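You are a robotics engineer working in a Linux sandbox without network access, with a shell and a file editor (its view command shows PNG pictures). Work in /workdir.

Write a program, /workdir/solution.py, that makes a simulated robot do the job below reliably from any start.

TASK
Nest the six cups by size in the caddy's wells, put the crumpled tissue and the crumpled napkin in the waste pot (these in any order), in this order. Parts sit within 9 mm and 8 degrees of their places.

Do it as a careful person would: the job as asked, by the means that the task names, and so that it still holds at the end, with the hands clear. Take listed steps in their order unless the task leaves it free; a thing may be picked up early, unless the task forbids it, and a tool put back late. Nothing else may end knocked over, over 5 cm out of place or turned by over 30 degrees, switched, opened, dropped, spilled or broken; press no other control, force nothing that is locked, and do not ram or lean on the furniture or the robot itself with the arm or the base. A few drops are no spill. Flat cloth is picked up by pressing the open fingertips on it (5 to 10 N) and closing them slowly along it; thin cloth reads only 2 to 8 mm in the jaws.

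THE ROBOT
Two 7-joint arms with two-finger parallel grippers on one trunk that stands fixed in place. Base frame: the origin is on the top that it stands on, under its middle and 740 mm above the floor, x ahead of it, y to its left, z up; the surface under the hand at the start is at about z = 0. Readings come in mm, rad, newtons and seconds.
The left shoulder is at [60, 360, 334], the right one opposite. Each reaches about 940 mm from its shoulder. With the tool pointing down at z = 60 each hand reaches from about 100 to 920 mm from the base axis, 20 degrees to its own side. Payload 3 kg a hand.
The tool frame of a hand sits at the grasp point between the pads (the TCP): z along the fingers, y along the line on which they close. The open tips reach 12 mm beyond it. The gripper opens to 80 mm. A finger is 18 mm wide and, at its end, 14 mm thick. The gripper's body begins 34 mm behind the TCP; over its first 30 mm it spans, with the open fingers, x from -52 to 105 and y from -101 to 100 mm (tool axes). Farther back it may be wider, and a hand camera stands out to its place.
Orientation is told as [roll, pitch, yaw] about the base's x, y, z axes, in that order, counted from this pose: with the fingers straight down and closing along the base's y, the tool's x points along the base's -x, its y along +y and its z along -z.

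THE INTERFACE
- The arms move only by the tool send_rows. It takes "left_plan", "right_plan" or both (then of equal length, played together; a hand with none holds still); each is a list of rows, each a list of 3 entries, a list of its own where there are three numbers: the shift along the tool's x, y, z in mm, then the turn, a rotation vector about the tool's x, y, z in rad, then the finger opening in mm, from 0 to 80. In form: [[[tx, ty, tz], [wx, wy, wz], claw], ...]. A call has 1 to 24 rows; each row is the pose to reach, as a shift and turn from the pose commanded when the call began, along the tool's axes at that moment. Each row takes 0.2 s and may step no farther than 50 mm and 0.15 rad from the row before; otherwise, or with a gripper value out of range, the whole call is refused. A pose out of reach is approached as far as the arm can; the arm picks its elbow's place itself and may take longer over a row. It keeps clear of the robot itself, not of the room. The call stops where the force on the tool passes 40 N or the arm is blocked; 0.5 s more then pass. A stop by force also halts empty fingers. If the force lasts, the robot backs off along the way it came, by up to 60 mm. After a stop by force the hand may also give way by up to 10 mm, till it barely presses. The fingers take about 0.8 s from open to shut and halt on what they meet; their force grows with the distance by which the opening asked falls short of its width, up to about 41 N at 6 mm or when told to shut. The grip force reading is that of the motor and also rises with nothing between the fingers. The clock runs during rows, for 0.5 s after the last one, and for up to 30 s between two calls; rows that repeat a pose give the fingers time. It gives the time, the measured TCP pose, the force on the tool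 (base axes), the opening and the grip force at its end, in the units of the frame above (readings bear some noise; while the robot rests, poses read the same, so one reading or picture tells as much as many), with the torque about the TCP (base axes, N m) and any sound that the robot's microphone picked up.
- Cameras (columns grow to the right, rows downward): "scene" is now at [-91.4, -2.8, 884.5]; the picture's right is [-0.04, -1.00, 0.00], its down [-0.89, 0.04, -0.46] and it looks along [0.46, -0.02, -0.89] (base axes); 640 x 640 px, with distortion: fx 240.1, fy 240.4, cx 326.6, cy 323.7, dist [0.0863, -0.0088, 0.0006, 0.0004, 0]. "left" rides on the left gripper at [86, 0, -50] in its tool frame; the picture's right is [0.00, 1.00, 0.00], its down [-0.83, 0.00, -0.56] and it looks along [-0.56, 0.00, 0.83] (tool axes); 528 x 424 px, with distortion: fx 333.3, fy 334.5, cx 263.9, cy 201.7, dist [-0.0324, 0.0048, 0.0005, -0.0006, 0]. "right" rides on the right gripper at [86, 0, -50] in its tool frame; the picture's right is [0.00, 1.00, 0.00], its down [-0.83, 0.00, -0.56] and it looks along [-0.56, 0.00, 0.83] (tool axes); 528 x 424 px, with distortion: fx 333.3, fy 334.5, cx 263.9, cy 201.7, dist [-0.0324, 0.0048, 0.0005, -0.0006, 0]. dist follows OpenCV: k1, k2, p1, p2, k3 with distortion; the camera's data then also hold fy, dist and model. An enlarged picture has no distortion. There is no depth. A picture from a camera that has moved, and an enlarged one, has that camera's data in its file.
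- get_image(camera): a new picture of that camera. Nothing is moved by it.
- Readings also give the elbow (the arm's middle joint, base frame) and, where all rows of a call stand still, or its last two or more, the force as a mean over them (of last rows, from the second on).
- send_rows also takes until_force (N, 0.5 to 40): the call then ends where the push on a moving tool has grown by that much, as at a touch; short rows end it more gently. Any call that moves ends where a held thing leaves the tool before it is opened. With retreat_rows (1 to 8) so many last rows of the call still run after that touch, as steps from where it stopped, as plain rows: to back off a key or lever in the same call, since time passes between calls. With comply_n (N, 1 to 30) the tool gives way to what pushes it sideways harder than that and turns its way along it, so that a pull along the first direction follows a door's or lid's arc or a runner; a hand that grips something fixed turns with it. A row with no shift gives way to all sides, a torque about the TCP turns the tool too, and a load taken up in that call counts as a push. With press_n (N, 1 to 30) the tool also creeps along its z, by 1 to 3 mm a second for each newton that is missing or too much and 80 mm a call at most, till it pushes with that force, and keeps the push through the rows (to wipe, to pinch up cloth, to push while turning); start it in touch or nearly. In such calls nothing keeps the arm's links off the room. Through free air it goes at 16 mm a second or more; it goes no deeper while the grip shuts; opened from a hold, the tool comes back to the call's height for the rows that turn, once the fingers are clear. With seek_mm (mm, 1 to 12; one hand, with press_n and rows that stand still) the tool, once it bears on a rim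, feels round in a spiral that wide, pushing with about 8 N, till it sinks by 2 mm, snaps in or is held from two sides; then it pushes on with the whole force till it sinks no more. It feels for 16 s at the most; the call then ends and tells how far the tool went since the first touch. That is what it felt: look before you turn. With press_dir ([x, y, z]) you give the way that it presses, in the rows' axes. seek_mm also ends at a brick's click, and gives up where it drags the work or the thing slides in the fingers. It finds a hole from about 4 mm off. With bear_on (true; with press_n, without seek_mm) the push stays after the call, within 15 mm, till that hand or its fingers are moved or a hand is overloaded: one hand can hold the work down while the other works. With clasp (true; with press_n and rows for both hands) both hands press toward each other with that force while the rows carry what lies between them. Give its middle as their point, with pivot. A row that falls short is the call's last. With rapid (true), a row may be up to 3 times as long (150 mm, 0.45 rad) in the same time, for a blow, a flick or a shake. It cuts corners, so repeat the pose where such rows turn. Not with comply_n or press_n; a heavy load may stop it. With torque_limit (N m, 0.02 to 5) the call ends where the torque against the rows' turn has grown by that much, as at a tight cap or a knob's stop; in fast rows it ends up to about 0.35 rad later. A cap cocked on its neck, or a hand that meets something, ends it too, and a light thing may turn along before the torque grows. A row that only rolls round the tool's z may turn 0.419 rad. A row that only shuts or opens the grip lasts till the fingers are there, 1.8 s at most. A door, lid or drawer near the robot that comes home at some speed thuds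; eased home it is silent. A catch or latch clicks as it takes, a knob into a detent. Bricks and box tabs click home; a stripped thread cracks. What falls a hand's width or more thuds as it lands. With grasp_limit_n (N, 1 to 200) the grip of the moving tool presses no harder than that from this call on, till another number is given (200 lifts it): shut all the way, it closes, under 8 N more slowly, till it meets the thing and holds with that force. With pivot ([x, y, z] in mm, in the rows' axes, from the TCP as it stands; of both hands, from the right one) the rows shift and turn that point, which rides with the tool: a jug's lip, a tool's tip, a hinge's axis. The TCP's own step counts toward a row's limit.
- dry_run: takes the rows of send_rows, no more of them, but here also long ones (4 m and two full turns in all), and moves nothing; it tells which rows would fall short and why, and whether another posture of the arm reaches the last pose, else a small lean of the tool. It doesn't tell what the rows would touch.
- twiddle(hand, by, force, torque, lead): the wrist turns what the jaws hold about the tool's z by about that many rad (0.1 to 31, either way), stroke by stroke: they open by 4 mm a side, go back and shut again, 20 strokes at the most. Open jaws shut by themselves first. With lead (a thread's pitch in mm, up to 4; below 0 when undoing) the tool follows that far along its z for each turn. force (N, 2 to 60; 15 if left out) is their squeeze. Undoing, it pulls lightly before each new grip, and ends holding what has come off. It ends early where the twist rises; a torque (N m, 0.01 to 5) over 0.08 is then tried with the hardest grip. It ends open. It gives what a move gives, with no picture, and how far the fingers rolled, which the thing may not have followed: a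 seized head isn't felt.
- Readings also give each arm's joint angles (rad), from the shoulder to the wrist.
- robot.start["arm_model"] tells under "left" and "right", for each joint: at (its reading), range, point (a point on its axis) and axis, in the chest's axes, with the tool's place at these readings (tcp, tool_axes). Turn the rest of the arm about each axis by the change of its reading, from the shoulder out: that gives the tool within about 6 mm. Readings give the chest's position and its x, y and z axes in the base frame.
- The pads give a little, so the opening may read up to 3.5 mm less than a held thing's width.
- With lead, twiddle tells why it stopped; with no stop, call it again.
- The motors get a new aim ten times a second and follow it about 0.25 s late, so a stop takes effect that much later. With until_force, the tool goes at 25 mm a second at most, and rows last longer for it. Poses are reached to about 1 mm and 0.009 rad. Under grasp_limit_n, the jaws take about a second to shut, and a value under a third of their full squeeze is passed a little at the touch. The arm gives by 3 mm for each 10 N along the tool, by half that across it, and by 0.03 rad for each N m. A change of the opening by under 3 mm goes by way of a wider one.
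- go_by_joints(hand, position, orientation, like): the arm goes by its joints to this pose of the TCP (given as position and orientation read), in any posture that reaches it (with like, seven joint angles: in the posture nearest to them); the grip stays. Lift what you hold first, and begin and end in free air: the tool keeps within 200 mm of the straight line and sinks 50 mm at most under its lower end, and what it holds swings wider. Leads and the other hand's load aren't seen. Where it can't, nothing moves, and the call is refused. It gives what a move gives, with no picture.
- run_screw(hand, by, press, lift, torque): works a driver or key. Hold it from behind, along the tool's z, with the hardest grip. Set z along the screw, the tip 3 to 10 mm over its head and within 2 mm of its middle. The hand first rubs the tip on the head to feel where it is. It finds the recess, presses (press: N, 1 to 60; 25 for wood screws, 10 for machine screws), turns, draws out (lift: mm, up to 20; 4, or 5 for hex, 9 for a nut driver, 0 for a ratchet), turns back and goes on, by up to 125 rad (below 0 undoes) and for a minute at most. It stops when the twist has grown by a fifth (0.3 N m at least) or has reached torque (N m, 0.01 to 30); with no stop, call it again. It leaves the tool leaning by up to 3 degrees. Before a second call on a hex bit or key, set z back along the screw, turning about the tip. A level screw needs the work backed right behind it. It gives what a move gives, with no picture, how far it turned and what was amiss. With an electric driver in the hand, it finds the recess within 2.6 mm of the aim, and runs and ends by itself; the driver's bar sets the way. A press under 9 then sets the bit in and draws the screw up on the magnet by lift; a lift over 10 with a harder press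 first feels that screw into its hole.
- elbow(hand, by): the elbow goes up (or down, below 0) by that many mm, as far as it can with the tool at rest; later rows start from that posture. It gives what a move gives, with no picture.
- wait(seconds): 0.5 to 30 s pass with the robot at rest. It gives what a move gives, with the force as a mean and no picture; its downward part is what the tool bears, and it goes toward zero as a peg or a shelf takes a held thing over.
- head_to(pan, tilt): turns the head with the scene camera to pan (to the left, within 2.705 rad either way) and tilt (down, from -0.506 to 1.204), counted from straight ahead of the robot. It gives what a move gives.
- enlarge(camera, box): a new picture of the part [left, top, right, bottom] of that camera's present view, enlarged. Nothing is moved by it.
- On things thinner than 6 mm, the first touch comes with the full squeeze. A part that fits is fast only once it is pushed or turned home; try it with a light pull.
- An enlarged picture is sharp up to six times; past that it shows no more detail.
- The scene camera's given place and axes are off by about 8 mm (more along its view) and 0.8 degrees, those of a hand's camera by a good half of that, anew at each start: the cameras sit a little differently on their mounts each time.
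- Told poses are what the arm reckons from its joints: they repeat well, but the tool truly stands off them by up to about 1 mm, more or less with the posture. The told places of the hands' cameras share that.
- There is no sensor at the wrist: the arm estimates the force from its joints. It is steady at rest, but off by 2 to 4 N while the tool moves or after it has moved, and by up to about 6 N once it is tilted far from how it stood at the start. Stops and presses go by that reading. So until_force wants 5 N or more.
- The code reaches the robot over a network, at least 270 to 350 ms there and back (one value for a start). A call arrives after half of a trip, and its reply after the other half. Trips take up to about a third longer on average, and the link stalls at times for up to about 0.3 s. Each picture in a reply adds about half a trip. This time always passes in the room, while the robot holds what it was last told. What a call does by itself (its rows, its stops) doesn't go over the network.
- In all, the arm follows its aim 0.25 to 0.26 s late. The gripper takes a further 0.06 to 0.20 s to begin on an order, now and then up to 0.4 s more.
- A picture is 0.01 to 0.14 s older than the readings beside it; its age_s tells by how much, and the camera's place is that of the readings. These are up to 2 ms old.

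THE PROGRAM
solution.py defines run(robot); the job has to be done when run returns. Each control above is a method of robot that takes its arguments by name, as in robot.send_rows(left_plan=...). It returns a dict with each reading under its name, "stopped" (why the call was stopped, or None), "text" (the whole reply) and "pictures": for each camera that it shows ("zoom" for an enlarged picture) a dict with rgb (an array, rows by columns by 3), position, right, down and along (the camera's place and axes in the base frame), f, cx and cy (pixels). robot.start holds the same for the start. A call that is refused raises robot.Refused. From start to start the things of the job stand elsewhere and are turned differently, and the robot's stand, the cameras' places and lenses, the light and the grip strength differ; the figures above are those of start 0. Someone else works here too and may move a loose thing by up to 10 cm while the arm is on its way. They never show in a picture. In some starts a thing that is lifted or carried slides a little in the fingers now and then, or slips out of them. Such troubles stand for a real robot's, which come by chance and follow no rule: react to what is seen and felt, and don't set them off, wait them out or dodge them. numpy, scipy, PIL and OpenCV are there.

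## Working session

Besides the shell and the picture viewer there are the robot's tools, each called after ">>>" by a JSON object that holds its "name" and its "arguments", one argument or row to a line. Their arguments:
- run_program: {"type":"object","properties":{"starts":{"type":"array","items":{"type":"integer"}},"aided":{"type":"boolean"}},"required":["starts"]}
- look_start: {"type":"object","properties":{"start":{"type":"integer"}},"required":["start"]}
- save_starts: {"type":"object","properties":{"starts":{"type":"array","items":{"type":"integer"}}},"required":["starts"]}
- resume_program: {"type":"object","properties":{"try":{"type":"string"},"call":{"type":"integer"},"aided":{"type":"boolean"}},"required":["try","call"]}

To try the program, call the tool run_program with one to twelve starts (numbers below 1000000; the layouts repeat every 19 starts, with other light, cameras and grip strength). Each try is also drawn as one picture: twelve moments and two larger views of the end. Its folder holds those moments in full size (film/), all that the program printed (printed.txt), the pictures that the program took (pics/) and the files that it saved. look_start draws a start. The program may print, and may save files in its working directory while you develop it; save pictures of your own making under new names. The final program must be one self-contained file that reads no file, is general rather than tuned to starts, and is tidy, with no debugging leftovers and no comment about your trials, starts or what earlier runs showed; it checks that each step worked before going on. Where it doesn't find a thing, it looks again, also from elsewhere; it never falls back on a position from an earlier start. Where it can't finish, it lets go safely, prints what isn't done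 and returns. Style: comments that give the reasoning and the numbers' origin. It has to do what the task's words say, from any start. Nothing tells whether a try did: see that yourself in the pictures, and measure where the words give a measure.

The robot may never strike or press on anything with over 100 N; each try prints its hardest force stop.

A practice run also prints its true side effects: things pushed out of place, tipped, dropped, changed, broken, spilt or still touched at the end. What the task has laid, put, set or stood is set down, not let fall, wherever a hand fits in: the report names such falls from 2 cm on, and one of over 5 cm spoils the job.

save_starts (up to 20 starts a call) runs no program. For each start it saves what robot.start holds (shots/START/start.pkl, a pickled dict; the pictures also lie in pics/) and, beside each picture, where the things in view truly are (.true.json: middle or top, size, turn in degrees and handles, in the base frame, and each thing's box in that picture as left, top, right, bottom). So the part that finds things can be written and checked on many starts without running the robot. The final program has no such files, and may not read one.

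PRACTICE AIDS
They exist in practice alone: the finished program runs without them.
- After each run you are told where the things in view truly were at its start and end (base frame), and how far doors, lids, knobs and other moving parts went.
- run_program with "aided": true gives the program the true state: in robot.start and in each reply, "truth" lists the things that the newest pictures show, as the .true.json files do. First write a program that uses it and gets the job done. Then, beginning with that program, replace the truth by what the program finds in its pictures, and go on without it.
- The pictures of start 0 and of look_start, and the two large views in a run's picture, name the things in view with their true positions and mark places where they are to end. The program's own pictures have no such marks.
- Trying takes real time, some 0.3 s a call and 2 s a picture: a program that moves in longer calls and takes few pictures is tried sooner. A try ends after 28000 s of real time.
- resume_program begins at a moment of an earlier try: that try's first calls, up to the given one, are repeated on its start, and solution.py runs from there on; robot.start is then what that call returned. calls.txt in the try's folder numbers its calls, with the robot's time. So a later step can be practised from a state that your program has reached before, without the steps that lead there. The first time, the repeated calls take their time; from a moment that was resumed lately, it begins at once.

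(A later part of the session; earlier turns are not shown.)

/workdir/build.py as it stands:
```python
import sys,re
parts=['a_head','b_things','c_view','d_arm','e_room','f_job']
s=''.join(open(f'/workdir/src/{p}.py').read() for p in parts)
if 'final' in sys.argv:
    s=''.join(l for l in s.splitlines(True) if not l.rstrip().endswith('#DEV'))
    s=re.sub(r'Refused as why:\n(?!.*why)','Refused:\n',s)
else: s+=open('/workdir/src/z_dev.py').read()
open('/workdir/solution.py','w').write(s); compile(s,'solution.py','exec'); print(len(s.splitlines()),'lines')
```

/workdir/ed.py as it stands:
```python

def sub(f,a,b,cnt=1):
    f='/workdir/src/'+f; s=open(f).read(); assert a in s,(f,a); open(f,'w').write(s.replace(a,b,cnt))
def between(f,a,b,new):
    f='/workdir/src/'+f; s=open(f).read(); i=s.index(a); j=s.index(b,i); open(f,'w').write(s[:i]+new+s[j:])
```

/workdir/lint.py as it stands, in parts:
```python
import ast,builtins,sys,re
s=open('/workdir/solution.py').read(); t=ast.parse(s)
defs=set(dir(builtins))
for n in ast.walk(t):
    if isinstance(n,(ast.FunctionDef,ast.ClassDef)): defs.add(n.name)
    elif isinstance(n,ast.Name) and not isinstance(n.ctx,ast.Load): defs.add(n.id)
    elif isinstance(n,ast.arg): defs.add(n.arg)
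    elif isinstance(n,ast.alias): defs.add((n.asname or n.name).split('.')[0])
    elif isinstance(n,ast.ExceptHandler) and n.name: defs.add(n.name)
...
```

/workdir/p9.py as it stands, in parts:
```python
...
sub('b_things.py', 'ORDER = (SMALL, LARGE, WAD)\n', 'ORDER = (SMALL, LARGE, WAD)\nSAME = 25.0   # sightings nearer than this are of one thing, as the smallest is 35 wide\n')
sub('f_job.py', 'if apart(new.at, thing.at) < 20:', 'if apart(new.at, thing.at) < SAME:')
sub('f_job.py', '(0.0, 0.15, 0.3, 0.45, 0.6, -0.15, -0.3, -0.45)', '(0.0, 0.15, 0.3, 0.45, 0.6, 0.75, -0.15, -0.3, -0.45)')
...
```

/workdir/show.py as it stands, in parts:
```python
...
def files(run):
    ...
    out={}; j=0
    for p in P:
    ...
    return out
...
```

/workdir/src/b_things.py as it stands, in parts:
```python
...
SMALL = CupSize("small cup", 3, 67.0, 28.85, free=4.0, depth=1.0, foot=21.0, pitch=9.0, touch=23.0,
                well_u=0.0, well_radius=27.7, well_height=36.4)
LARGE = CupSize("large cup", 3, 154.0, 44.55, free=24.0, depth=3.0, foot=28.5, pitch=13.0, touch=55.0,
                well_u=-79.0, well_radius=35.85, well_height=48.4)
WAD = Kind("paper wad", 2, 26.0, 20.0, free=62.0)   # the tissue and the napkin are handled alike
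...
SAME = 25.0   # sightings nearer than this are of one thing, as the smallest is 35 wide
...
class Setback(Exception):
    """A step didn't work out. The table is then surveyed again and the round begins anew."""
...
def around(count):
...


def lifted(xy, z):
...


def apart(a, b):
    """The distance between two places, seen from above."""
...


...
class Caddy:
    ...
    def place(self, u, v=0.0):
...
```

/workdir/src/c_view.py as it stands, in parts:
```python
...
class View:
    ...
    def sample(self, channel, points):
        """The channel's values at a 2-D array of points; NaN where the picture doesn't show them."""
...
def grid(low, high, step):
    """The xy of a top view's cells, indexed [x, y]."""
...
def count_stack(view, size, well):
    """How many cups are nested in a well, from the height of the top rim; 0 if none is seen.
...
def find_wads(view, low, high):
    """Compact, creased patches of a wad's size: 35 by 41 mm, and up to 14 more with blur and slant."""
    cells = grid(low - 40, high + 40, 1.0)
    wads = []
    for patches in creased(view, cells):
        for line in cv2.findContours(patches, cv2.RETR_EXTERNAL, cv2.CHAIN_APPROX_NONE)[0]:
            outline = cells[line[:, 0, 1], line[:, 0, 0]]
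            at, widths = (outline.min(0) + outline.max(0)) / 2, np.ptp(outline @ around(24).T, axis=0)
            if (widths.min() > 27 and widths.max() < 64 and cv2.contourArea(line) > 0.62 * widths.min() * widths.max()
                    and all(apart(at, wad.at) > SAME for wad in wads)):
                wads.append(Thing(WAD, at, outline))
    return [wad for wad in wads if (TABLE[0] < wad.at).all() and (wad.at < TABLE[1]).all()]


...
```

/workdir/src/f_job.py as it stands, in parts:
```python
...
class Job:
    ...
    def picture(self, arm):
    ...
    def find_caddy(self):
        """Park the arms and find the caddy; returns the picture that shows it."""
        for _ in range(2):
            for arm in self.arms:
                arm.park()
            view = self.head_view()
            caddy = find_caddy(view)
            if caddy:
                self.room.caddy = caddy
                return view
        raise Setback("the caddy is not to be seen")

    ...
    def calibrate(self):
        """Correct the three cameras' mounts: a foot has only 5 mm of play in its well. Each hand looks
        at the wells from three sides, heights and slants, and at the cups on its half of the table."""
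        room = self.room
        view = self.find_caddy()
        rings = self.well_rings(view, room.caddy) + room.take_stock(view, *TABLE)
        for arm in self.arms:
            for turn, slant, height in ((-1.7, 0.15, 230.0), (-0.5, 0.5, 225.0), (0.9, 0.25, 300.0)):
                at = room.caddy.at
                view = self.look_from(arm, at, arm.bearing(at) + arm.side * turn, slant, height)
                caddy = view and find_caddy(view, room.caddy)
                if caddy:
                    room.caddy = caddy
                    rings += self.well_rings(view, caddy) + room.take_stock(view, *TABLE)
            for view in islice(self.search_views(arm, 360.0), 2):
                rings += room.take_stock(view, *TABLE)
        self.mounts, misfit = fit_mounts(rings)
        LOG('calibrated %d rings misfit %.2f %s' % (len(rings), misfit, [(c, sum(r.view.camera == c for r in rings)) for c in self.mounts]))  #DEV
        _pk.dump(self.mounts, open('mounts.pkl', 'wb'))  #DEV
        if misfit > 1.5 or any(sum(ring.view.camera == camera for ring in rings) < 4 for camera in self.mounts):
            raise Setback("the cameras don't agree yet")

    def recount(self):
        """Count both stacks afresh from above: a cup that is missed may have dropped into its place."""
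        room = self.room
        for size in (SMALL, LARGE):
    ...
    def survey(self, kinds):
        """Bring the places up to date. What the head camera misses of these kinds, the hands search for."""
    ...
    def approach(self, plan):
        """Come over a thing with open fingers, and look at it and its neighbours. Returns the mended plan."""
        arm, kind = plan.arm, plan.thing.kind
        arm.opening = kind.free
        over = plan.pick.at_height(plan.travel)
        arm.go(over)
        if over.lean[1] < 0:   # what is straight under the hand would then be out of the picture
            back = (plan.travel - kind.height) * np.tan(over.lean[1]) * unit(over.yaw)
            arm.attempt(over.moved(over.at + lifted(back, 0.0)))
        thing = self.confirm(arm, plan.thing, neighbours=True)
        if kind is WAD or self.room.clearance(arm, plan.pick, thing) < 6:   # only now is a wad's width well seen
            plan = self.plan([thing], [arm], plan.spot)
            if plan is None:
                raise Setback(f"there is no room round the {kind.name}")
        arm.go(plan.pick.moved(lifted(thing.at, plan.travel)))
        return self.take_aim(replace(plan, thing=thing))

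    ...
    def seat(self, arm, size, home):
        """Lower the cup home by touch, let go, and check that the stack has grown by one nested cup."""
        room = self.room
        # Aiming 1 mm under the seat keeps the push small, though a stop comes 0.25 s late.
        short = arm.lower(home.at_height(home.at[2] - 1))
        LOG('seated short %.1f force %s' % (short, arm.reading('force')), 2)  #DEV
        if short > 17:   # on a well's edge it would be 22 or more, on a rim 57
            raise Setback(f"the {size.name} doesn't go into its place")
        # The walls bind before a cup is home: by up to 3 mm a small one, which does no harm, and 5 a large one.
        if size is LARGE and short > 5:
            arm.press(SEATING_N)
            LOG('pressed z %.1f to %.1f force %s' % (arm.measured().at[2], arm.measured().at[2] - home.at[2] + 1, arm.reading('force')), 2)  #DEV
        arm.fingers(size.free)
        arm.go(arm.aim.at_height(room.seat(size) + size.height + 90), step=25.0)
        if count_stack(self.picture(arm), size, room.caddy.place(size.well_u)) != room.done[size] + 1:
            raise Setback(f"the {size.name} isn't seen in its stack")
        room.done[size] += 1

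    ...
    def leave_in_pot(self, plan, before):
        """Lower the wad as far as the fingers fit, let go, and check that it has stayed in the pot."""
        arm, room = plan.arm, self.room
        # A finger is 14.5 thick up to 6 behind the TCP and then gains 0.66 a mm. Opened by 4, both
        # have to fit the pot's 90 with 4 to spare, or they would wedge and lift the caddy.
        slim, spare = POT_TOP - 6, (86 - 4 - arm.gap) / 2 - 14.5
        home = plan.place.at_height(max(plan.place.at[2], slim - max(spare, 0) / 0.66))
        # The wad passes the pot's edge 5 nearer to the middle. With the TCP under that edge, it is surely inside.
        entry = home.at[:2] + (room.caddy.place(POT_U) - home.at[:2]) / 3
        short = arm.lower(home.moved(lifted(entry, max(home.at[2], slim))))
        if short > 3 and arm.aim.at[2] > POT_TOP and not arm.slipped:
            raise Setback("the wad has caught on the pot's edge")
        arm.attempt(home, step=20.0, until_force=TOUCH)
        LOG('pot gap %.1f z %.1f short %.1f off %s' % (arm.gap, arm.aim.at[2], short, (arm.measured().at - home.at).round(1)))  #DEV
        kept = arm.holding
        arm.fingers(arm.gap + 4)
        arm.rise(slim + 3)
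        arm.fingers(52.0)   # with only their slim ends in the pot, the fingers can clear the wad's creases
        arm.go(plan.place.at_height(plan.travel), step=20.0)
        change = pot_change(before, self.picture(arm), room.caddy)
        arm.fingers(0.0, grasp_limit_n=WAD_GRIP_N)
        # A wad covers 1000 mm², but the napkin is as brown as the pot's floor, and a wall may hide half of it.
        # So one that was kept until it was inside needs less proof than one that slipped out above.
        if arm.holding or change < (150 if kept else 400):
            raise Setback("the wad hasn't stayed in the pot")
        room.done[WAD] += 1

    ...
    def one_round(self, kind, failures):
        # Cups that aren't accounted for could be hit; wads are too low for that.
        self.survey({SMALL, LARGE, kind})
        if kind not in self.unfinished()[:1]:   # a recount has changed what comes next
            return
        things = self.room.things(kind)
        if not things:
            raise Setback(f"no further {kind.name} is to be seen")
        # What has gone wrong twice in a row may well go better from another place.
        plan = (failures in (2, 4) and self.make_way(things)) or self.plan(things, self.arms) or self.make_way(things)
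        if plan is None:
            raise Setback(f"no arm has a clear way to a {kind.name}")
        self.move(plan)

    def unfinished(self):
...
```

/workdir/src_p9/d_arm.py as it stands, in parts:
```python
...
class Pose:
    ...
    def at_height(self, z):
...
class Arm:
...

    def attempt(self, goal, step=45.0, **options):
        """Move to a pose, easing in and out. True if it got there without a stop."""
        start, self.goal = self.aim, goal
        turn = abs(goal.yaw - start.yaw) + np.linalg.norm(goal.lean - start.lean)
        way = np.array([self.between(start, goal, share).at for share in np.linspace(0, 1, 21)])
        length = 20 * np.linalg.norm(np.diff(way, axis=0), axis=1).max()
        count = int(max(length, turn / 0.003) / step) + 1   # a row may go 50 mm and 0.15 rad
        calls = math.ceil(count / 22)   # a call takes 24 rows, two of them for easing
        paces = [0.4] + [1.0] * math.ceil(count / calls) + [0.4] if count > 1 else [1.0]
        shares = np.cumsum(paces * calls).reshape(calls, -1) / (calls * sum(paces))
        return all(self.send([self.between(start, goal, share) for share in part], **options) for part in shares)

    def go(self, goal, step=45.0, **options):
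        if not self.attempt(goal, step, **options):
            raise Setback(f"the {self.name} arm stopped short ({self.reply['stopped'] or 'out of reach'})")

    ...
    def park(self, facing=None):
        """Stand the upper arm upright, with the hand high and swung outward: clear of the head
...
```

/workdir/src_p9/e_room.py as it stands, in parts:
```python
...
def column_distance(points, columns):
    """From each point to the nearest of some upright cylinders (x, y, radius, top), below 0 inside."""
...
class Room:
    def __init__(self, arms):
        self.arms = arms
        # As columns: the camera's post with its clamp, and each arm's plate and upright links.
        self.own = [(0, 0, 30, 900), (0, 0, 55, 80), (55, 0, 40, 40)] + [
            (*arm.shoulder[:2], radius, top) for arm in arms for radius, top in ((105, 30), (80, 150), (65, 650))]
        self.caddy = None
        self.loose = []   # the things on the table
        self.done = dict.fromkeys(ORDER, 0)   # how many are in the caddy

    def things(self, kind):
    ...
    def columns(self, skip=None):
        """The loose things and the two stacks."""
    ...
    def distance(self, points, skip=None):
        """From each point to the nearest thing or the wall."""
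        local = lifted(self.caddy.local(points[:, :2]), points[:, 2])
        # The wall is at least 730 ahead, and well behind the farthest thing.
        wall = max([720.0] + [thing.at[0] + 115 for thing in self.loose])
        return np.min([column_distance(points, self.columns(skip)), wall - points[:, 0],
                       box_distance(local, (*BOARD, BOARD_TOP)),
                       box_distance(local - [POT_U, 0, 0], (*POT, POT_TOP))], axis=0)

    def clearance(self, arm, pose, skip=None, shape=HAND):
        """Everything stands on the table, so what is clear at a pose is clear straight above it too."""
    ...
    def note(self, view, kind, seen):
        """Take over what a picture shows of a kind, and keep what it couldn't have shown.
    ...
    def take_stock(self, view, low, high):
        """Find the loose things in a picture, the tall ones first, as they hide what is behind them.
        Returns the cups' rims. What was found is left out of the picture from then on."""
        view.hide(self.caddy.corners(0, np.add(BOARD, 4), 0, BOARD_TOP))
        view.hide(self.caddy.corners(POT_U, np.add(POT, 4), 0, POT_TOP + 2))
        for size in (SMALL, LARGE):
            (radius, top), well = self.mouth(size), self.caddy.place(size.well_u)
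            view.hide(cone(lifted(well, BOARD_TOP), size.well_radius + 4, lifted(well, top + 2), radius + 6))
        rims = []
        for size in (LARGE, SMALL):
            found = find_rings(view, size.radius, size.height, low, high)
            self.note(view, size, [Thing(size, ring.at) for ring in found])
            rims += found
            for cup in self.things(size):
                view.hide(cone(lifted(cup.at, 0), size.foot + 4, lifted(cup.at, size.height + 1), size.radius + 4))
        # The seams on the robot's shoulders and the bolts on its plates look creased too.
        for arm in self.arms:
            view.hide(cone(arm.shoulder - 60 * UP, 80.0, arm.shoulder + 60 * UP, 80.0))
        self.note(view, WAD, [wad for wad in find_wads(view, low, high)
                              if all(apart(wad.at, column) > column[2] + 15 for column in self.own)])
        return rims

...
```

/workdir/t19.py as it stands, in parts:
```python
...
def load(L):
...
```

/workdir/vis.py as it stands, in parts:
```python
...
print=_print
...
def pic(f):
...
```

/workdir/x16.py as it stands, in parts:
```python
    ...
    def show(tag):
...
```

```bash
cd /workdir; rm -rf src_p10; cp -r src src_p10; cat > e_p10.py <<'E'
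from ed import *
sub('c_view','''    cells = grid(low - 40, high + 40, 1.0)
    wads = []
''','''    cells = grid(low - 40, high + 40, 1.0)
    # Deep shade is so grainy that it looks creased too. It has a tone of about -0.8, either wad over -0.3.
    tone = np.nan_to_num(view.sample(view.light + 2 * view.warm, lifted(cells, WAD.height / 2)))
    wads = []
''')
sub('c_view','''            if (widths.min() > 27 and widths.max() < 64 and cv2.contourArea(line) > 0.62 * widths.min() * widths.max()
                    and all(apart(at, wad.at) > SAME for wad in wads)):
''','''            if (widths.min() > 27 and widths.max() < 64 and cv2.contourArea(line) > 0.62 * widths.min() * widths.max()
                    and np.median(tone[np.linalg.norm(cells - at, axis=-1) < 12]) > -0.45
                    and all(apart(at, wad.at) > SAME for wad in wads)):
''')
sub('e_room','''        self.caddy = None
''','''        self.wall = 720.0   # it stands at least 730 ahead
        self.caddy = None
''')
sub('e_room','''        # The wall is at least 730 ahead, and well behind the farthest thing.
        wall = max([720.0] + [thing.at[0] + 115 for thing in self.loose])
        return np.min([column_distance(points, self.columns(skip)), wall - points[:, 0],''','''        return np.min([column_distance(points, self.columns(skip)), self.wall - points[:, 0],''')
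sub('e_room','''        # The seams on the robot's shoulders and the bolts on its plates look creased too.
''','''        # The seams on the robot's shoulders, the bolts on its plates and the wall's joints look creased too.
''')
sub('e_room','''        self.note(view, WAD, [wad for wad in find_wads(view, low, high)
                              if all(apart(wad.at, column) > column[2] + 15 for column in self.own)])''','''        self.note(view, WAD, [wad for wad in find_wads(view, low, high) if wad.at[0] < self.wall - 10
                              and all(apart(wad.at, column) > column[2] + 15 for column in self.own)])''')
sub('f_job','''            raise Setback("the cameras don't agree yet")
''','''            raise Setback("the cameras don't agree yet")
        # The table is laid with a hand's room behind the farthest cup; the hand may use that room.
        self.survey({SMALL, LARGE})
        room.wall = max([room.wall] + [cup.at[0] + 115 for cup in room.things(SMALL) + room.things(LARGE)])
''')
sub('f_job','''        if kind is WAD or self.room.clearance(arm, plan.pick, thing) < 6:   # only now is a wad's width well seen
            plan = self.plan([thing], [arm], plan.spot)
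            if plan is None:
''','''        clear = self.room.clearance(arm, plan.pick, thing) >= 6
        if kind is WAD or not clear:   # only now is a wad's width well seen
            plan = self.plan([thing], [arm], plan.spot) or (plan if clear else None)
            if plan is None:
''')
sub('f_job',"count_stack(self.picture(arm), size, room.caddy.place(size.well_u))","count_stack(self.picture(arm), size, home.at[:2])")
sub('f_job','''        arm.go(plan.place.at_height(plan.travel), step=20.0)
        change''','''        arm.attempt(plan.place.at_height(plan.travel), step=20.0)
        change''')
sub('f_job','''        # Cups that aren't accounted for could be hit; wads are too low for that.
''','''        if failures == 3:   # what keeps failing may be no wad at all, so they have to be found anew
            self.room.loose = [thing for thing in self.room.loose if thing.kind is not WAD]
        # Cups that aren't accounted for could be hit; wads are too low for that.
''')
sub('d_arm','''    def attempt(self, goal, step=45.0, **options):
        """Move to a pose, easing in and out. True if it got there without a stop."""
        start, self.goal = self.aim, goal
        turn''','''    def glide(self, start, goal, step, **options):
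        """Play the rows from one pose to another, easing in and out. True if the tool got there."""
        turn''')
sub('d_arm','''    def go(self, goal, step=45.0, **options):
''','''    def attempt(self, goal, step=45.0, **options):
        """Move to a pose; True if it got there without a stop. Close by the robot's own parts, the arm
        may stall on a way that it can follow, so it goes on from there for as long as that gains ground."""
        self.goal = goal
        for _ in range(3):
            start = self.aim
            if self.glide(start, goal, step, **options):
                return True
            if self.reply["stopped"] or np.linalg.norm(self.aim.at - start.at) < 10:
                break
        return False

    def go(self, goal, step=45.0, **options):
''')
E
python3 e_p10.py && python3 build.py && python3 lint.py
cat > t48.py <<'E'
from vis import *
import vis, show, sys, pickle
vis.LOG=lambda t,l=1: None
W={}
for s in range(19):
    f=(glob.glob('/workdir/shots/%d/pics/*scene*.true.json'%s)+glob.glob('/workdir/shots/%d/*scene*.true.json'%s))[0]
    T=json.load(open(f)); T=T if isinstance(T,list) else T.get('things',T)
    W[s]=[o for o in T if 'crumpled' in o['name']]
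out=[]
for run in sorted(glob.glob('runs/059*')+glob.glob('runs/063*')+glob.glob('runs/066*')+glob.glob('runs/054*')):
    P=show.files(run); Z=[p for n,p in P.items() if 'zoom' in p['file']][2:4]
    for p in Z:
        V=pic(p['file'])
        for o in W[int(run.split('start')[1])%19]:
            pts=lifted(np.array(o['centre'][:2])+np.concatenate([r*around(16) for r in (3,6,9,12)]),13.)[None]
            t=V.sample(V.light+2*V.warm,pts)
            if np.isfinite(t).all(): out.append((round(float(np.median(t)),2),run[5:],o['name'][9:]))
out.sort(); print(len(out),out[:14])
E
python3 t48.py
```

```text
96 [(0.35, '054_start302', 'tissue'), (0.37, '054_start299', 'tissue'), (0.41, '059_start307', 'tissue'), (0.43, '063_start401', 'tissue'), (0.43, '063_start402', 'tissue'), (0.44, '066_start419', 'tissue'), (0.44, '066_start421', 'tissue'), (0.45, '066_start410', 'tissue'), (0.46, '059_start305', 'tissue'), (0.46, '059_start306', 'tissue'), (0.48, '063_start400', 'tissue'), (0.49, '063_start408', 'tissue'), (0.5, '059_start322', 'tissue'), (0.53, '054_start316', 'tissue')]Traceback (most recent call last):
  File "/workdir/e_p10.py", line 2, in <module>
    sub('c_view','''    cells = grid(low - 40, high + 40, 1.0)
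    ~~~^^^^^^^^^^^^^^^^^^^^^^^^^^^^^^^^^^^^^^^^^^^^^^^^^^^^^^^
        wads = []
        ^^^^^^^^^
    ...<3 lines>...
        wads = []
        ^^^^^^^^^
    ''')
    ^^^^
  File "/workdir/ed.py", line 3, in sub
    f='/workdir/src/'+f; s=open(f).read(); assert a in s,(f,a); open(f,'w').write(s.replace(a,b,cnt))
                           ~~~~^^^
FileNotFoundError: [Errno 2] No such file or directory: '/workdir/src/c_view'
```

```bash
cd /workdir; sed -i -E "s/sub\('(c_view|e_room|f_job|d_arm)'/sub('\1.py'/" e_p10.py && python3 e_p10.py && python3 build.py && python3 lint.py
```

```text
1556 lines
undefined set()
unused ['__getattr__']
attrs set()
longest 257
```

>>> {"name": "run_program", "arguments": {
  "starts": [537,556,520,521,523,525,526,528,530,531,527,529]
}}

```text
start 537: the program ran to its end; ended at 754 s after 399 calls; force stops 0; side effects: none; picture: runs/067_start537/film.png
truly, at the start (base frame, mm): cup caddy middle [186.0, -82.0, 35.0], turned -176.0 degrees; small used cup middle [110.0, -220.0, 34.0], turned 123.0 degrees; small used cup middle [388.0, -30.0, 34.0], turned -132.0 degrees; small used cup middle [459.0, -134.0, 34.0], turned 111.0 degrees; large used cup middle [294.0, 131.0, 78.0], turned -64.0 degrees; large used cup middle [484.0, 158.0, 78.0], turned 151.0 degrees; large used cup middle [354.0, -257.0, 78.0], turned 164.0 degrees; crumpled tissue middle [210.0, -266.0, 14.0], turned 164.0 degrees; waste pot top [105.0, -87.0, 14.0], turned -176.0 degrees; crumpled napkin middle [215.0, 268.0, 12.0], turned 54.0 degrees
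truly, at the end (base frame, mm): cup caddy middle [186.0, -82.0, 35.0], turned -176.0 degrees; small used cup middle [186.0, -80.0, 70.0], turned -31.0 degrees; small used cup middle [186.0, -80.0, 48.0], turned -133.0 degrees; small used cup middle [186.0, -80.0, 60.0], turned 110.0 degrees; large used cup middle [265.0, -77.0, 120.0], turned -65.0 degrees; large used cup middle [265.0, -77.0, 92.0], turned 151.0 degrees; large used cup middle [265.0, -77.0, 108.0], turned 166.0 degrees; crumpled tissue middle [89.0, -91.0, 29.0], turned 6.0 degrees; waste pot top [105.0, -87.0, 14.0], turned -176.0 degrees; crumpled napkin middle [125.0, -86.0, 26.0], turned 103.0 degrees
Setback: the small cup is no longer where it was.
The job is done.

start 556: the program ran to its end; ended at 706 s after 369 calls; force stops 1, the hardest at 40 N; side effects: none; picture: runs/067_start556/film.png
truly, at the start (base frame, mm): cup caddy middle [186.0, -82.0, 35.0], turned -176.0 degrees; small used cup middle [110.0, -220.0, 34.0], turned 123.0 degrees; small used cup middle [388.0, -30.0, 34.0], turned -132.0 degrees; small used cup middle [459.0, -134.0, 34.0], turned 111.0 degrees; large used cup middle [294.0, 131.0, 78.0], turned -64.0 degrees; large used cup middle [484.0, 158.0, 78.0], turned 151.0 degrees; large used cup middle [354.0, -257.0, 78.0], turned 164.0 degrees; crumpled tissue middle [210.0, -266.0, 14.0], turned 164.0 degrees; waste pot top [105.0, -87.0, 14.0], turned -176.0 degrees; crumpled napkin middle [215.0, 268.0, 12.0], turned 54.0 degrees
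truly, at the end (base frame, mm): cup caddy middle [186.0, -82.0, 35.0], turned -176.0 degrees; small used cup middle [186.0, -81.0, 67.0], turned -29.0 degrees; small used cup middle [186.0, -81.0, 48.0], turned -136.0 degrees; small used cup middle [186.0, -81.0, 57.0], turned 116.0 degrees; large used cup middle [264.0, -77.0, 122.0], turned -64.0 degrees; large used cup middle [264.0, -77.0, 92.0], turned 151.0 degrees; large used cup middle [264.0, -77.0, 108.0], turned 164.0 degrees; crumpled tissue middle [88.0, -90.0, 28.0], turned 10.0 degrees; waste pot top [105.0, -88.0, 14.0], turned -176.0 degrees; crumpled napkin middle [125.0, -81.0, 26.0], turned 43.0 degrees
The job is done.

start 520: the program ran to its end; ended at 629 s after 337 calls; force stops 0; side effects: none; picture: runs/067_start520/film.png
truly, at the start (base frame, mm): cup caddy middle [283.0, 4.0, 35.0], turned -94.0 degrees; small used cup middle [164.0, -144.0, 34.0], turned -69.0 degrees; small used cup middle [427.0, -52.0, 34.0], turned -99.0 degrees; small used cup middle [531.0, -14.0, 34.0], turned -152.0 degrees; large used cup middle [198.0, 239.0, 78.0], turned -61.0 degrees; large used cup middle [631.0, 148.0, 78.0], turned -40.0 degrees; large used cup middle [434.0, -255.0, 78.0], turned -18.0 degrees; crumpled tissue middle [287.0, -258.0, 14.0], turned -148.0 degrees; waste pot top [277.0, -76.0, 14.0], turned -94.0 degrees; crumpled napkin middle [509.0, 236.0, 12.0], turned 122.0 degrees
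truly, at the end (base frame, mm): cup caddy middle [283.0, 4.0, 35.0], turned -94.0 degrees; small used cup middle [284.0, 6.0, 69.0], turned -131.0 degrees; small used cup middle [284.0, 6.0, 48.0], turned -88.0 degrees; small used cup middle [284.0, 6.0, 57.0], turned -142.0 degrees; large used cup middle [289.0, 84.0, 123.0], turned -61.0 degrees; large used cup middle [289.0, 84.0, 108.0], turned -9.0 degrees; large used cup middle [289.0, 84.0, 92.0], turned -23.0 degrees; crumpled tissue middle [270.0, -61.0, 35.0], turned 114.0 degrees; waste pot top [277.0, -76.0, 14.0], turned -94.0 degrees; crumpled napkin middle [276.0, -93.0, 26.0], turned 30.0 degrees
The job is done.

start 521: the program ran to its end; ended at 622 s after 334 calls; force stops 0; side effects: none; picture: runs/067_start521/film.png
truly, at the start (base frame, mm): cup caddy middle [263.0, 58.0, 35.0], turned -88.0 degrees; small used cup middle [272.0, -240.0, 34.0], turned -179.0 degrees; small used cup middle [413.0, 139.0, 34.0], turned -71.0 degrees; small used cup middle [408.0, -85.0, 34.0], turned 35.0 degrees; large used cup middle [229.0, 326.0, 78.0], turned -122.0 degrees; large used cup middle [471.0, 273.0, 78.0], turned -89.0 degrees; large used cup middle [392.0, -212.0, 78.0], turned 92.0 degrees; crumpled tissue middle [258.0, -335.0, 14.0], turned 167.0 degrees; waste pot top [266.0, -23.0, 14.0], turned -88.0 degrees; crumpled napkin middle [360.0, 298.0, 12.0], turned 111.0 degrees
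truly, at the end (base frame, mm): cup caddy middle [263.0, 58.0, 35.0], turned -88.0 degrees; small used cup middle [263.0, 57.0, 67.0], turned 102.0 degrees; small used cup middle [263.0, 57.0, 48.0], turned -95.0 degrees; small used cup middle [263.0, 57.0, 57.0], turned 13.0 degrees; large used cup middle [260.0, 137.0, 122.0], turned -121.0 degrees; large used cup middle [260.0, 137.0, 104.0], turned -58.0 degrees; large used cup middle [260.0, 137.0, 92.0], turned 90.0 degrees; crumpled tissue middle [263.0, -6.0, 33.0], turned 47.0 degrees; waste pot top [266.0, -23.0, 14.0], turned -88.0 degrees; crumpled napkin middle [268.0, -40.0, 26.0], turned 10.0 degrees
The job is done.

start 523: the program ran to its end; ended at 590 s after 301 calls; force stops 0; side effects: none; picture: runs/067_start523/film.png
truly, at the start (base frame, mm): cup caddy middle [366.0, -40.0, 35.0], turned -87.0 degrees; small used cup middle [343.0, -313.0, 34.0], turned 10.0 degrees; small used cup middle [552.0, 0.0, 34.0], turned 81.0 degrees; small used cup middle [542.0, -96.0, 34.0], turned 168.0 degrees; large used cup middle [206.0, 187.0, 78.0], turned 51.0 degrees; large used cup middle [544.0, 176.0, 78.0], turned -158.0 degrees; large used cup middle [471.0, -281.0, 78.0], turned 58.0 degrees; crumpled tissue middle [211.0, -308.0, 14.0], turned -74.0 degrees; waste pot top [370.0, -121.0, 14.0], turned -87.0 degrees; crumpled napkin middle [405.0, 281.0, 12.0], turned -145.0 degrees
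truly, at the end (base frame, mm): cup caddy middle [366.0, -40.0, 35.0], turned -87.0 degrees; small used cup middle [367.0, -41.0, 68.0], turned 41.0 degrees; small used cup middle [367.0, -41.0, 59.0], turned 95.0 degrees; small used cup middle [367.0, -41.0, 48.0], turned -178.0 degrees; large used cup middle [362.0, 39.0, 118.0], turned 66.0 degrees; large used cup middle [362.0, 39.0, 105.0], turned -159.0 degrees; large used cup middle [362.0, 39.0, 92.0], turned 57.0 degrees; crumpled tissue middle [365.0, -100.0, 31.0], turned -4.0 degrees; waste pot top [370.0, -121.0, 14.0], turned -87.0 degrees; crumpled napkin middle [372.0, -132.0, 26.0], turned 101.0 degrees
The job is done.

start 525: the program ran to its end; ended at 729 s after 392 calls; force stops 0; side effects: none; picture: runs/067_start525/film.png
truly, at the start (base frame, mm): cup caddy middle [260.0, -37.0, 35.0], turned 42.0 degrees; small used cup middle [182.0, -237.0, 34.0], turned 68.0 degrees; small used cup middle [600.0, 14.0, 34.0], turned 149.0 degrees; small used cup middle [478.0, 11.0, 34.0], turned -113.0 degrees; large used cup middle [195.0, 250.0, 78.0], turned 151.0 degrees; large used cup middle [346.0, 178.0, 78.0], turned -163.0 degrees; large used cup middle [363.0, -316.0, 78.0], turned 149.0 degrees; crumpled tissue middle [232.0, -329.0, 14.0], turned -153.0 degrees; waste pot top [319.0, 17.0, 14.0], turned 42.0 degrees; crumpled napkin middle [426.0, 335.0, 12.0], turned -103.0 degrees
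truly, at the end (base frame, mm): cup caddy middle [260.0, -37.0, 35.0], turned 42.0 degrees; small used cup middle [260.0, -36.0, 70.0], turned 67.0 degrees; small used cup middle [260.0, -36.0, 59.0], turned 143.0 degrees; small used cup middle [260.0, -36.0, 48.0], turned -117.0 degrees; large used cup middle [201.0, -90.0, 123.0], turned 176.0 degrees; large used cup middle [201.0, -90.0, 92.0], turned 133.0 degrees; large used cup middle [201.0, -90.0, 106.0], turned -171.0 degrees; crumpled tissue middle [307.0, 3.0, 35.0], turned -145.0 degrees; waste pot top [319.0, 18.0, 14.0], turned 42.0 degrees; crumpled napkin middle [328.0, 27.0, 26.0], turned -123.0 degrees
The job is done.

start 526: the program ran to its end; ended at 597 s after 298 calls; force stops 0; side effects: none; picture: runs/067_start526/film.png
truly, at the start (base frame, mm): cup caddy middle [269.0, 72.0, 35.0], turned -82.0 degrees; small used cup middle [296.0, -134.0, 34.0], turned -157.0 degrees; small used cup middle [582.0, 77.0, 34.0], turned -138.0 degrees; small used cup middle [467.0, -5.0, 34.0], turned -154.0 degrees; large used cup middle [217.0, 298.0, 78.0], turned -127.0 degrees; large used cup middle [517.0, 225.0, 78.0], turned 176.0 degrees; large used cup middle [506.0, -152.0, 78.0], turned -30.0 degrees; crumpled tissue middle [302.0, -294.0, 14.0], turned 112.0 degrees; waste pot top [280.0, -8.0, 14.0], turned -82.0 degrees; crumpled napkin middle [387.0, 411.0, 12.0], turned -141.0 degrees
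truly, at the end (base frame, mm): cup caddy middle [269.0, 72.0, 35.0], turned -82.0 degrees; small used cup middle [269.0, 72.0, 67.0], turned -152.0 degrees; small used cup middle [269.0, 72.0, 48.0], turned -133.0 degrees; small used cup middle [269.0, 72.0, 57.0], turned -151.0 degrees; large used cup middle [257.0, 150.0, 116.0], turned -142.0 degrees; large used cup middle [257.0, 150.0, 105.0], turned 113.0 degrees; large used cup middle [257.0, 150.0, 92.0], turned -31.0 degrees; crumpled tissue middle [274.0, 10.0, 34.0], turned 77.0 degrees; waste pot top [280.0, -8.0, 14.0], turned -82.0 degrees; crumpled napkin middle [286.0, -23.0, 26.0], turned 111.0 degrees
The job is done.

start 528: the program ran to its end; ended at 577 s after 296 calls; force stops 0; side effects: none; picture: runs/067_start528/film.png
truly, at the start (base frame, mm): cup caddy middle [201.0, 43.0, 35.0], turned 22.0 degrees; small used cup middle [189.0, -162.0, 34.0], turned -175.0 degrees; small used cup middle [531.0, 61.0, 34.0], turned 26.0 degrees; small used cup middle [425.0, -2.0, 34.0], turned -105.0 degrees; large used cup middle [292.0, 288.0, 78.0], turned -108.0 degrees; large used cup middle [511.0, 219.0, 78.0], turned -83.0 degrees; large used cup middle [465.0, -253.0, 78.0], turned 67.0 degrees; crumpled tissue middle [193.0, -263.0, 14.0], turned 140.0 degrees; waste pot top [276.0, 73.0, 14.0], turned 22.0 degrees; crumpled napkin middle [322.0, 447.0, 12.0], turned -49.0 degrees
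truly, at the end (base frame, mm): cup caddy middle [201.0, 43.0, 35.0], turned 22.0 degrees; small used cup middle [203.0, 43.0, 71.0], turned 139.0 degrees; large used cup middle [128.0, 14.0, 121.0], turned -45.0 degrees; large used cup middle [128.0, 14.0, 108.0], turned -48.0 degrees; large used cup middle [128.0, 14.0, 92.0], turned 72.0 degrees; crumpled tissue middle [257.0, 59.0, 29.0], turned 122.0 degrees; waste pot top [276.0, 73.0, 14.0], turned 22.0 degrees; crumpled napkin middle [293.0, 79.0, 26.0], turned -27.0 degrees
The job is done.

start 530: the program ran to its end; ended at 631 s after 309 calls; force stops 0; side effects: none; picture: runs/067_start530/film.png
truly, at the start (base frame, mm): cup caddy middle [250.0, -13.0, 35.0], turned -90.0 degrees; small used cup middle [264.0, -269.0, 34.0], turned -131.0 degrees; small used cup middle [389.0, 78.0, 34.0], turned 80.0 degrees; small used cup middle [426.0, -93.0, 34.0], turned -105.0 degrees; large used cup middle [143.0, 216.0, 78.0], turned -38.0 degrees; large used cup middle [280.0, 220.0, 78.0], turned -88.0 degrees; large used cup middle [390.0, -243.0, 78.0], turned 144.0 degrees; crumpled tissue middle [404.0, -361.0, 14.0], turned 156.0 degrees; waste pot top [250.0, -94.0, 14.0], turned -90.0 degrees; crumpled napkin middle [457.0, 344.0, 12.0], turned -39.0 degrees
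truly, at the end (base frame, mm): cup caddy middle [250.0, -13.0, 35.0], turned -90.0 degrees; small used cup middle [250.0, -11.0, 67.0], turned 152.0 degrees; small used cup middle [250.0, -11.0, 57.0], turned -11.0 degrees; small used cup middle [250.0, -11.0, 48.0], turned -101.0 degrees; large used cup middle [250.0, 67.0, 120.0], turned -39.0 degrees; large used cup middle [250.0, 67.0, 105.0], turned -91.0 degrees; large used cup middle [250.0, 67.0, 92.0], turned 142.0 degrees; crumpled tissue middle [244.0, -73.0, 33.0], turned -105.0 degrees; waste pot top [250.0, -94.0, 14.0], turned -90.0 degrees; crumpled napkin middle [249.0, -107.0, 26.0], turned -84.0 degrees
Setback: the small cup is no longer where it was.
The job is done.

start 531: the program ran to its end; ended at 593 s after 293 calls; force stops 0; side effects: none; picture: runs/067_start531/film.png
truly, at the start (base frame, mm): cup caddy middle [338.0, -95.0, 35.0], turned -92.0 degrees; small used cup middle [213.0, -207.0, 34.0], turned 157.0 degrees; small used cup middle [475.0, -57.0, 34.0], turned 112.0 degrees; small used cup middle [496.0, -241.0, 34.0], turned 142.0 degrees; large used cup middle [317.0, 146.0, 78.0], turned -74.0 degrees; large used cup middle [631.0, -38.0, 78.0], turned 22.0 degrees; large used cup middle [482.0, -393.0, 78.0], turned -49.0 degrees; crumpled tissue middle [316.0, -349.0, 14.0], turned 171.0 degrees; waste pot top [336.0, -176.0, 14.0], turned -92.0 degrees; crumpled napkin middle [276.0, 315.0, 12.0], turned 140.0 degrees
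truly, at the end (base frame, mm): cup caddy middle [338.0, -95.0, 35.0], turned -92.0 degrees; small used cup middle [339.0, -97.0, 68.0], turned 158.0 degrees; small used cup middle [339.0, -97.0, 48.0], turned 108.0 degrees; small used cup middle [339.0, -97.0, 59.0], turned 141.0 degrees; large used cup middle [341.0, -15.0, 105.0], turned -65.0 degrees; large used cup middle [341.0, -15.0, 118.0], turned 7.0 degrees; large used cup middle [341.0, -15.0, 92.0], turned -47.0 degrees; crumpled tissue middle [343.0, -153.0, 33.0], turned 137.0 degrees; waste pot top [336.0, -176.0, 14.0], turned -92.0 degrees; crumpled napkin middle [337.0, -193.0, 28.0], turned 47.0 degrees
The job is done.

start 527: the program ran to its end; ended at 682 s after 345 calls; force stops 0; side effects: none; picture: runs/067_start527/film.png
truly, at the start (base frame, mm): cup caddy middle [231.0, -133.0, 35.0], turned -36.0 degrees; small used cup middle [224.0, -341.0, 34.0], turned 109.0 degrees; small used cup middle [469.0, -69.0, 34.0], turned -145.0 degrees; small used cup middle [569.0, -144.0, 34.0], turned 97.0 degrees; large used cup middle [329.0, 111.0, 78.0], turned -176.0 degrees; large used cup middle [570.0, 113.0, 78.0], turned -99.0 degrees; large used cup middle [443.0, -308.0, 78.0], turned 109.0 degrees; crumpled tissue middle [437.0, -421.0, 14.0], turned 63.0 degrees; waste pot top [296.0, -181.0, 14.0], turned -36.0 degrees; crumpled napkin middle [356.0, 299.0, 12.0], turned -36.0 degrees
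truly, at the end (base frame, mm): cup caddy middle [267.0, -94.0, 35.0], turned -29.0 degrees; small used cup middle [268.0, -94.0, 69.0], turned 6.0 degrees; large used cup middle [198.0, -57.0, 107.0], turned -178.0 degrees; large used cup middle [198.0, -57.0, 92.0], turned -101.0 degrees; large used cup middle [198.0, -57.0, 120.0], turned 110.0 degrees; crumpled tissue middle [323.0, -124.0, 34.0], turned -38.0 degrees; waste pot top [338.0, -133.0, 14.0], turned -29.0 degrees; crumpled napkin middle [351.0, -143.0, 26.0], turned -65.0 degrees
The job is done.

start 529: the program ran to its end; ended at 722 s after 370 calls; force stops 0; side effects: none; picture: runs/067_start529/film.png
truly, at the start (base frame, mm): cup caddy middle [329.0, -171.0, 35.0], turned 27.0 degrees; small used cup middle [223.0, -368.0, 34.0], turned -145.0 degrees; small used cup middle [549.0, -47.0, 34.0], turned -104.0 degrees; small used cup middle [555.0, -155.0, 34.0], turned 136.0 degrees; large used cup middle [316.0, 115.0, 78.0], turned 143.0 degrees; large used cup middle [463.0, 85.0, 78.0], turned -92.0 degrees; large used cup middle [464.0, -359.0, 78.0], turned 18.0 degrees; crumpled tissue middle [342.0, -318.0, 14.0], turned 76.0 degrees; waste pot top [402.0, -135.0, 14.0], turned 27.0 degrees; crumpled napkin middle [278.0, 326.0, 12.0], turned 128.0 degrees
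truly, at the end (base frame, mm): cup caddy middle [329.0, -171.0, 35.0], turned 27.0 degrees; small used cup middle [331.0, -172.0, 69.0], turned -144.0 degrees; small used cup middle [331.0, -172.0, 59.0], turned -107.0 degrees; small used cup middle [331.0, -172.0, 48.0], turned 133.0 degrees; large used cup middle [258.0, -207.0, 106.0], turned 142.0 degrees; large used cup middle [258.0, -207.0, 92.0], turned -90.0 degrees; large used cup middle [258.0, -207.0, 119.0], turned 17.0 degrees; crumpled tissue middle [385.0, -140.0, 34.0], turned 112.0 degrees; waste pot top [402.0, -135.0, 14.0], turned 27.0 degrees; crumpled napkin middle [421.0, -137.0, 26.0], turned 151.0 degrees
Setback: the large cup is no longer where it was.
The job is done.
```

```bash
cd /workdir; grep -H "STOP\|short [lr].*None\|park failed\|TEXT\|setback\|searching" runs/067*/log.txt | cut -c10-150 | head -40; echo; grep "survey caddy" runs/067_start527/log.txt | cut -c1-60; grep -B3 -A3 "STOP" runs/067_start556/log.txt | cut -c1-170
```

```text
start521/log.txt: 356.1 #176 short left goal [261.4 136.7 185.9] now [261.8 135.5 178.8]: None
start525/log.txt: 396.1 #203 short left goal [531.6 649.2 473.8] now [536.4 646.5 476.1]: None
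start526/log.txt: 436.7 #210 short right goal [258.5 149.2 198. ] now [259.5 151.2 190.9]: None
start529/log.txt: 259.4 #140 short right goal [ 223.2 -366.6  250. ] now [ 222.7 -366.7  206. ]: None
start529/log.txt: 365.9 #193 move setback: the large cup is no longer where it was
start529/log.txt: 554.3 #282 short right goal [ 258.2 -206.2  199.2] now [ 260.7 -204.3  193.4]: None
start530/log.txt: 123.3 #52 move setback: the small cup is no longer where it was
start537/log.txt: 185.3 #82 move setback: the small cup is no longer where it was
start537/log.txt: 559.5 #282 short right goal [266.8 -75.2 200.2] now [268.3 -74.5 193.4]: None
start556/log.txt: 445.2 #234 STOP send_rows stopped in row 8 (left hand): the force on the tool passed its limit at 40 N (the readings are fr

 101.8 #44 survey caddy [ 230. -133.] -36 err None l[328 111
 101.8 #46 survey caddy [ 230. -133.] -36 err None l[568 114
 181.5 #84 survey caddy [267. -95.] -29 err None l[568 114] 
 239.6 #113 survey caddy [267. -95.] -29 err None l[568 114]
 309.4 #162 survey caddy [267. -95.] -29 err None l[568 114]
 362.2 #189 survey caddy [267. -95.] -29 err None l[568 114]
 421.2 #217 survey caddy [267. -94.] -29 err None l[328 111]
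 481.6 #245 survey caddy [267. -94.] -29 err None l[ 442 -30
 536.0 #271 survey caddy [267. -94.] -29 err None p[ 436 -41
 599.5 #304 survey caddy [267. -94.] -29 err None p[ 436 -41
 434.1 #231 mouth (([263.8, -75.7]), ([ 0.2, -0.2]), (0.5), (0.57))
 442.8 #233 short left goal [263.5 -75.5 177.4] now [263.2 -76.  182.6]: stopped in row 10 (left hand): the force on the tool changed by as much as was asked; the command
 442.8 #233 seated short 5.2 force [-1.5 -1.1  0.1]
 445.2 #234 STOP send_rows stopped in row 8 (left hand): the force on the tool passed its limit at 40 N (the readings are from after the stop); the commanded pose is now 
 445.2 #234 short left goal [263.2 -76.  182.6] now [263.5 -77.4 181.2]: stopped in row 8 (left hand): the force on the tool passed its limit at 40 N (the readings are fr
 445.2 #234 under load z 181.2 force [-0.6 -0.3  2.4]
 451.1 #235 pressed z 181.7 to 4.3 force [ 0.8 -1.3 -0.8]
```

View /workdir/runs/067_start527/film.png

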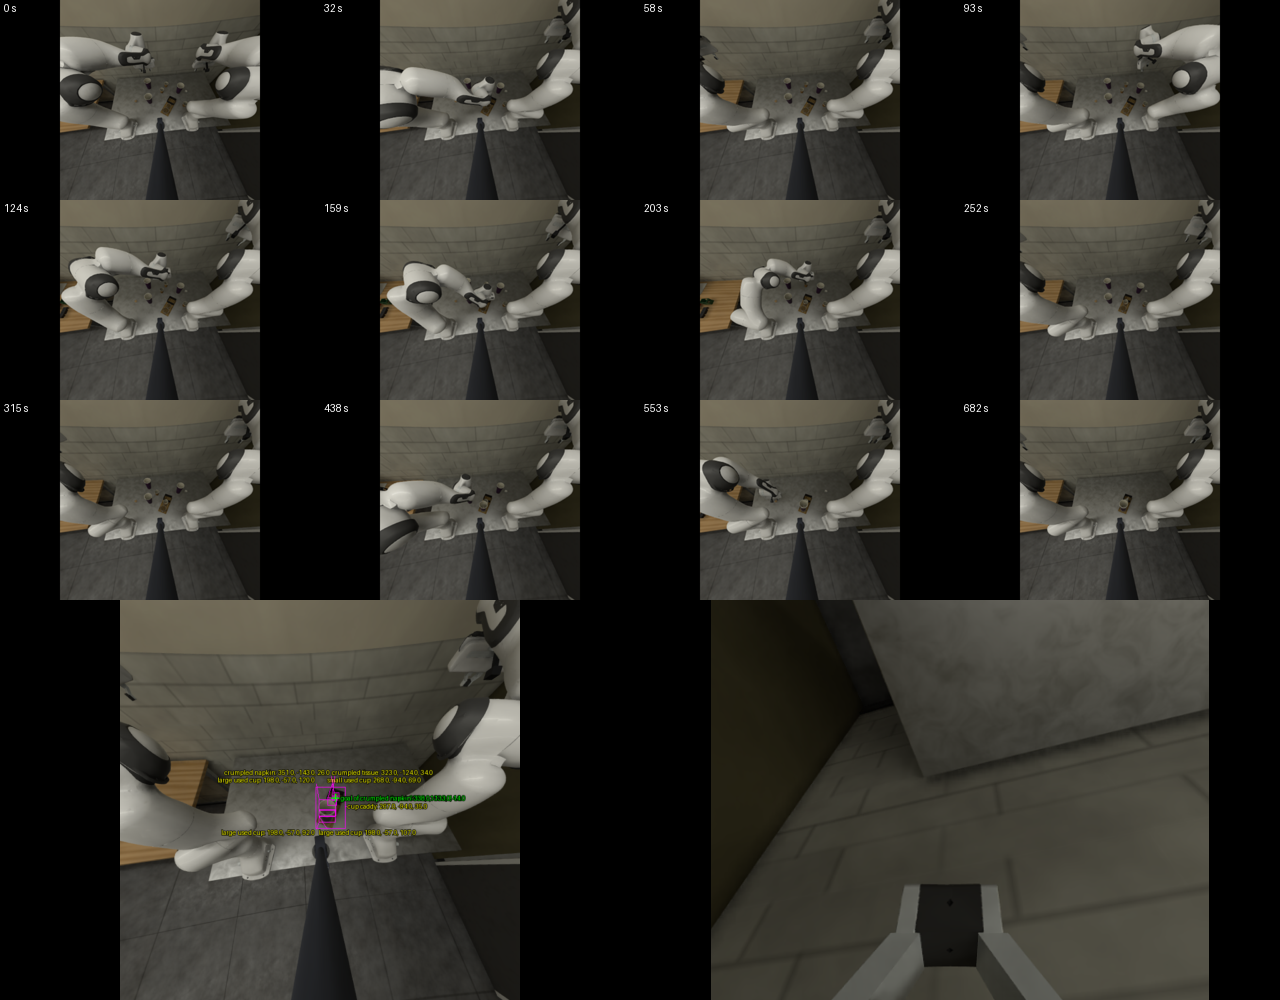

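```bash
cd /workdir; grep -h -A5 "seated short" runs/06[3-7]*/log.txt | grep "seated short\|pressed z\|STOP" | awk '/seated/{s=$5; stop=""} /STOP/{stop="STOP"} /pressed/{print s, $7, $5, stop}' | sort -n | tr '\n' ';'; echo; ls runs/067_start556; cat runs/067_start556/printed.txt | head
```

```text
5.2 2.3 180.9 ;5.2 3.3 194.6 ;5.2 4.3 181.7 STOP;5.2 4.5 184.0 ;5.3 3.1 192.8 ;5.4 1.9 180.2 ;5.6 0.3 180.2 ;5.6 4.0 193.6 ;5.7 -1.2 178.4 ;5.8 -1.7 176.7 ;5.9 4.0 181.2 ;6.0 -1.3 190.7 ;6.0 0.0 179.8 ;6.0 0.7 193.9 ;6.0 0.9 190.8 ;6.0 2.0 179.1 STOP;6.0 2.9 179.9 ;6.2 -1.1 178.6 ;6.2 -1.4 191.6 ;6.3 -2.6 174.6 ;6.7 1.1 193.4 ;6.7 4.9 195.1 ;6.8 5.5 197.0 ;7.0 5.1 195.3 ;7.2 3.0 194.9 ;7.3 2.9 191.9 ;7.6 3.0 195.8 ;7.7 5.8 196.1 ;8.0 4.5 197.4 ;8.2 1.3 193.3 ;8.7 3.5 195.6 ;9.2 6.5 197.3 ;9.7 4.0 196.5 ;10.0 5.2 195.6 ;10.2 8.9 199.1 ;11.9 4.8 195.1 ;
calls.txt
film
film.png
log.txt
mounts.pkl
pics
pics.pkl
printed.txt
solution.py
swing.npy
The job is done.
```

```bash
cd /workdir; cat > e_p11.py <<'E'
from ed import *
sub('f_job.py','''        for arm in self.arms:
            arm.park()
        for kind in self.unfinished():''','''        for arm in self.arms:
            with suppress(Setback):
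                arm.park()
        for kind in self.unfinished():''')
E
python3 e_p11.py && python3 build.py
```

```text
1557 lines
```

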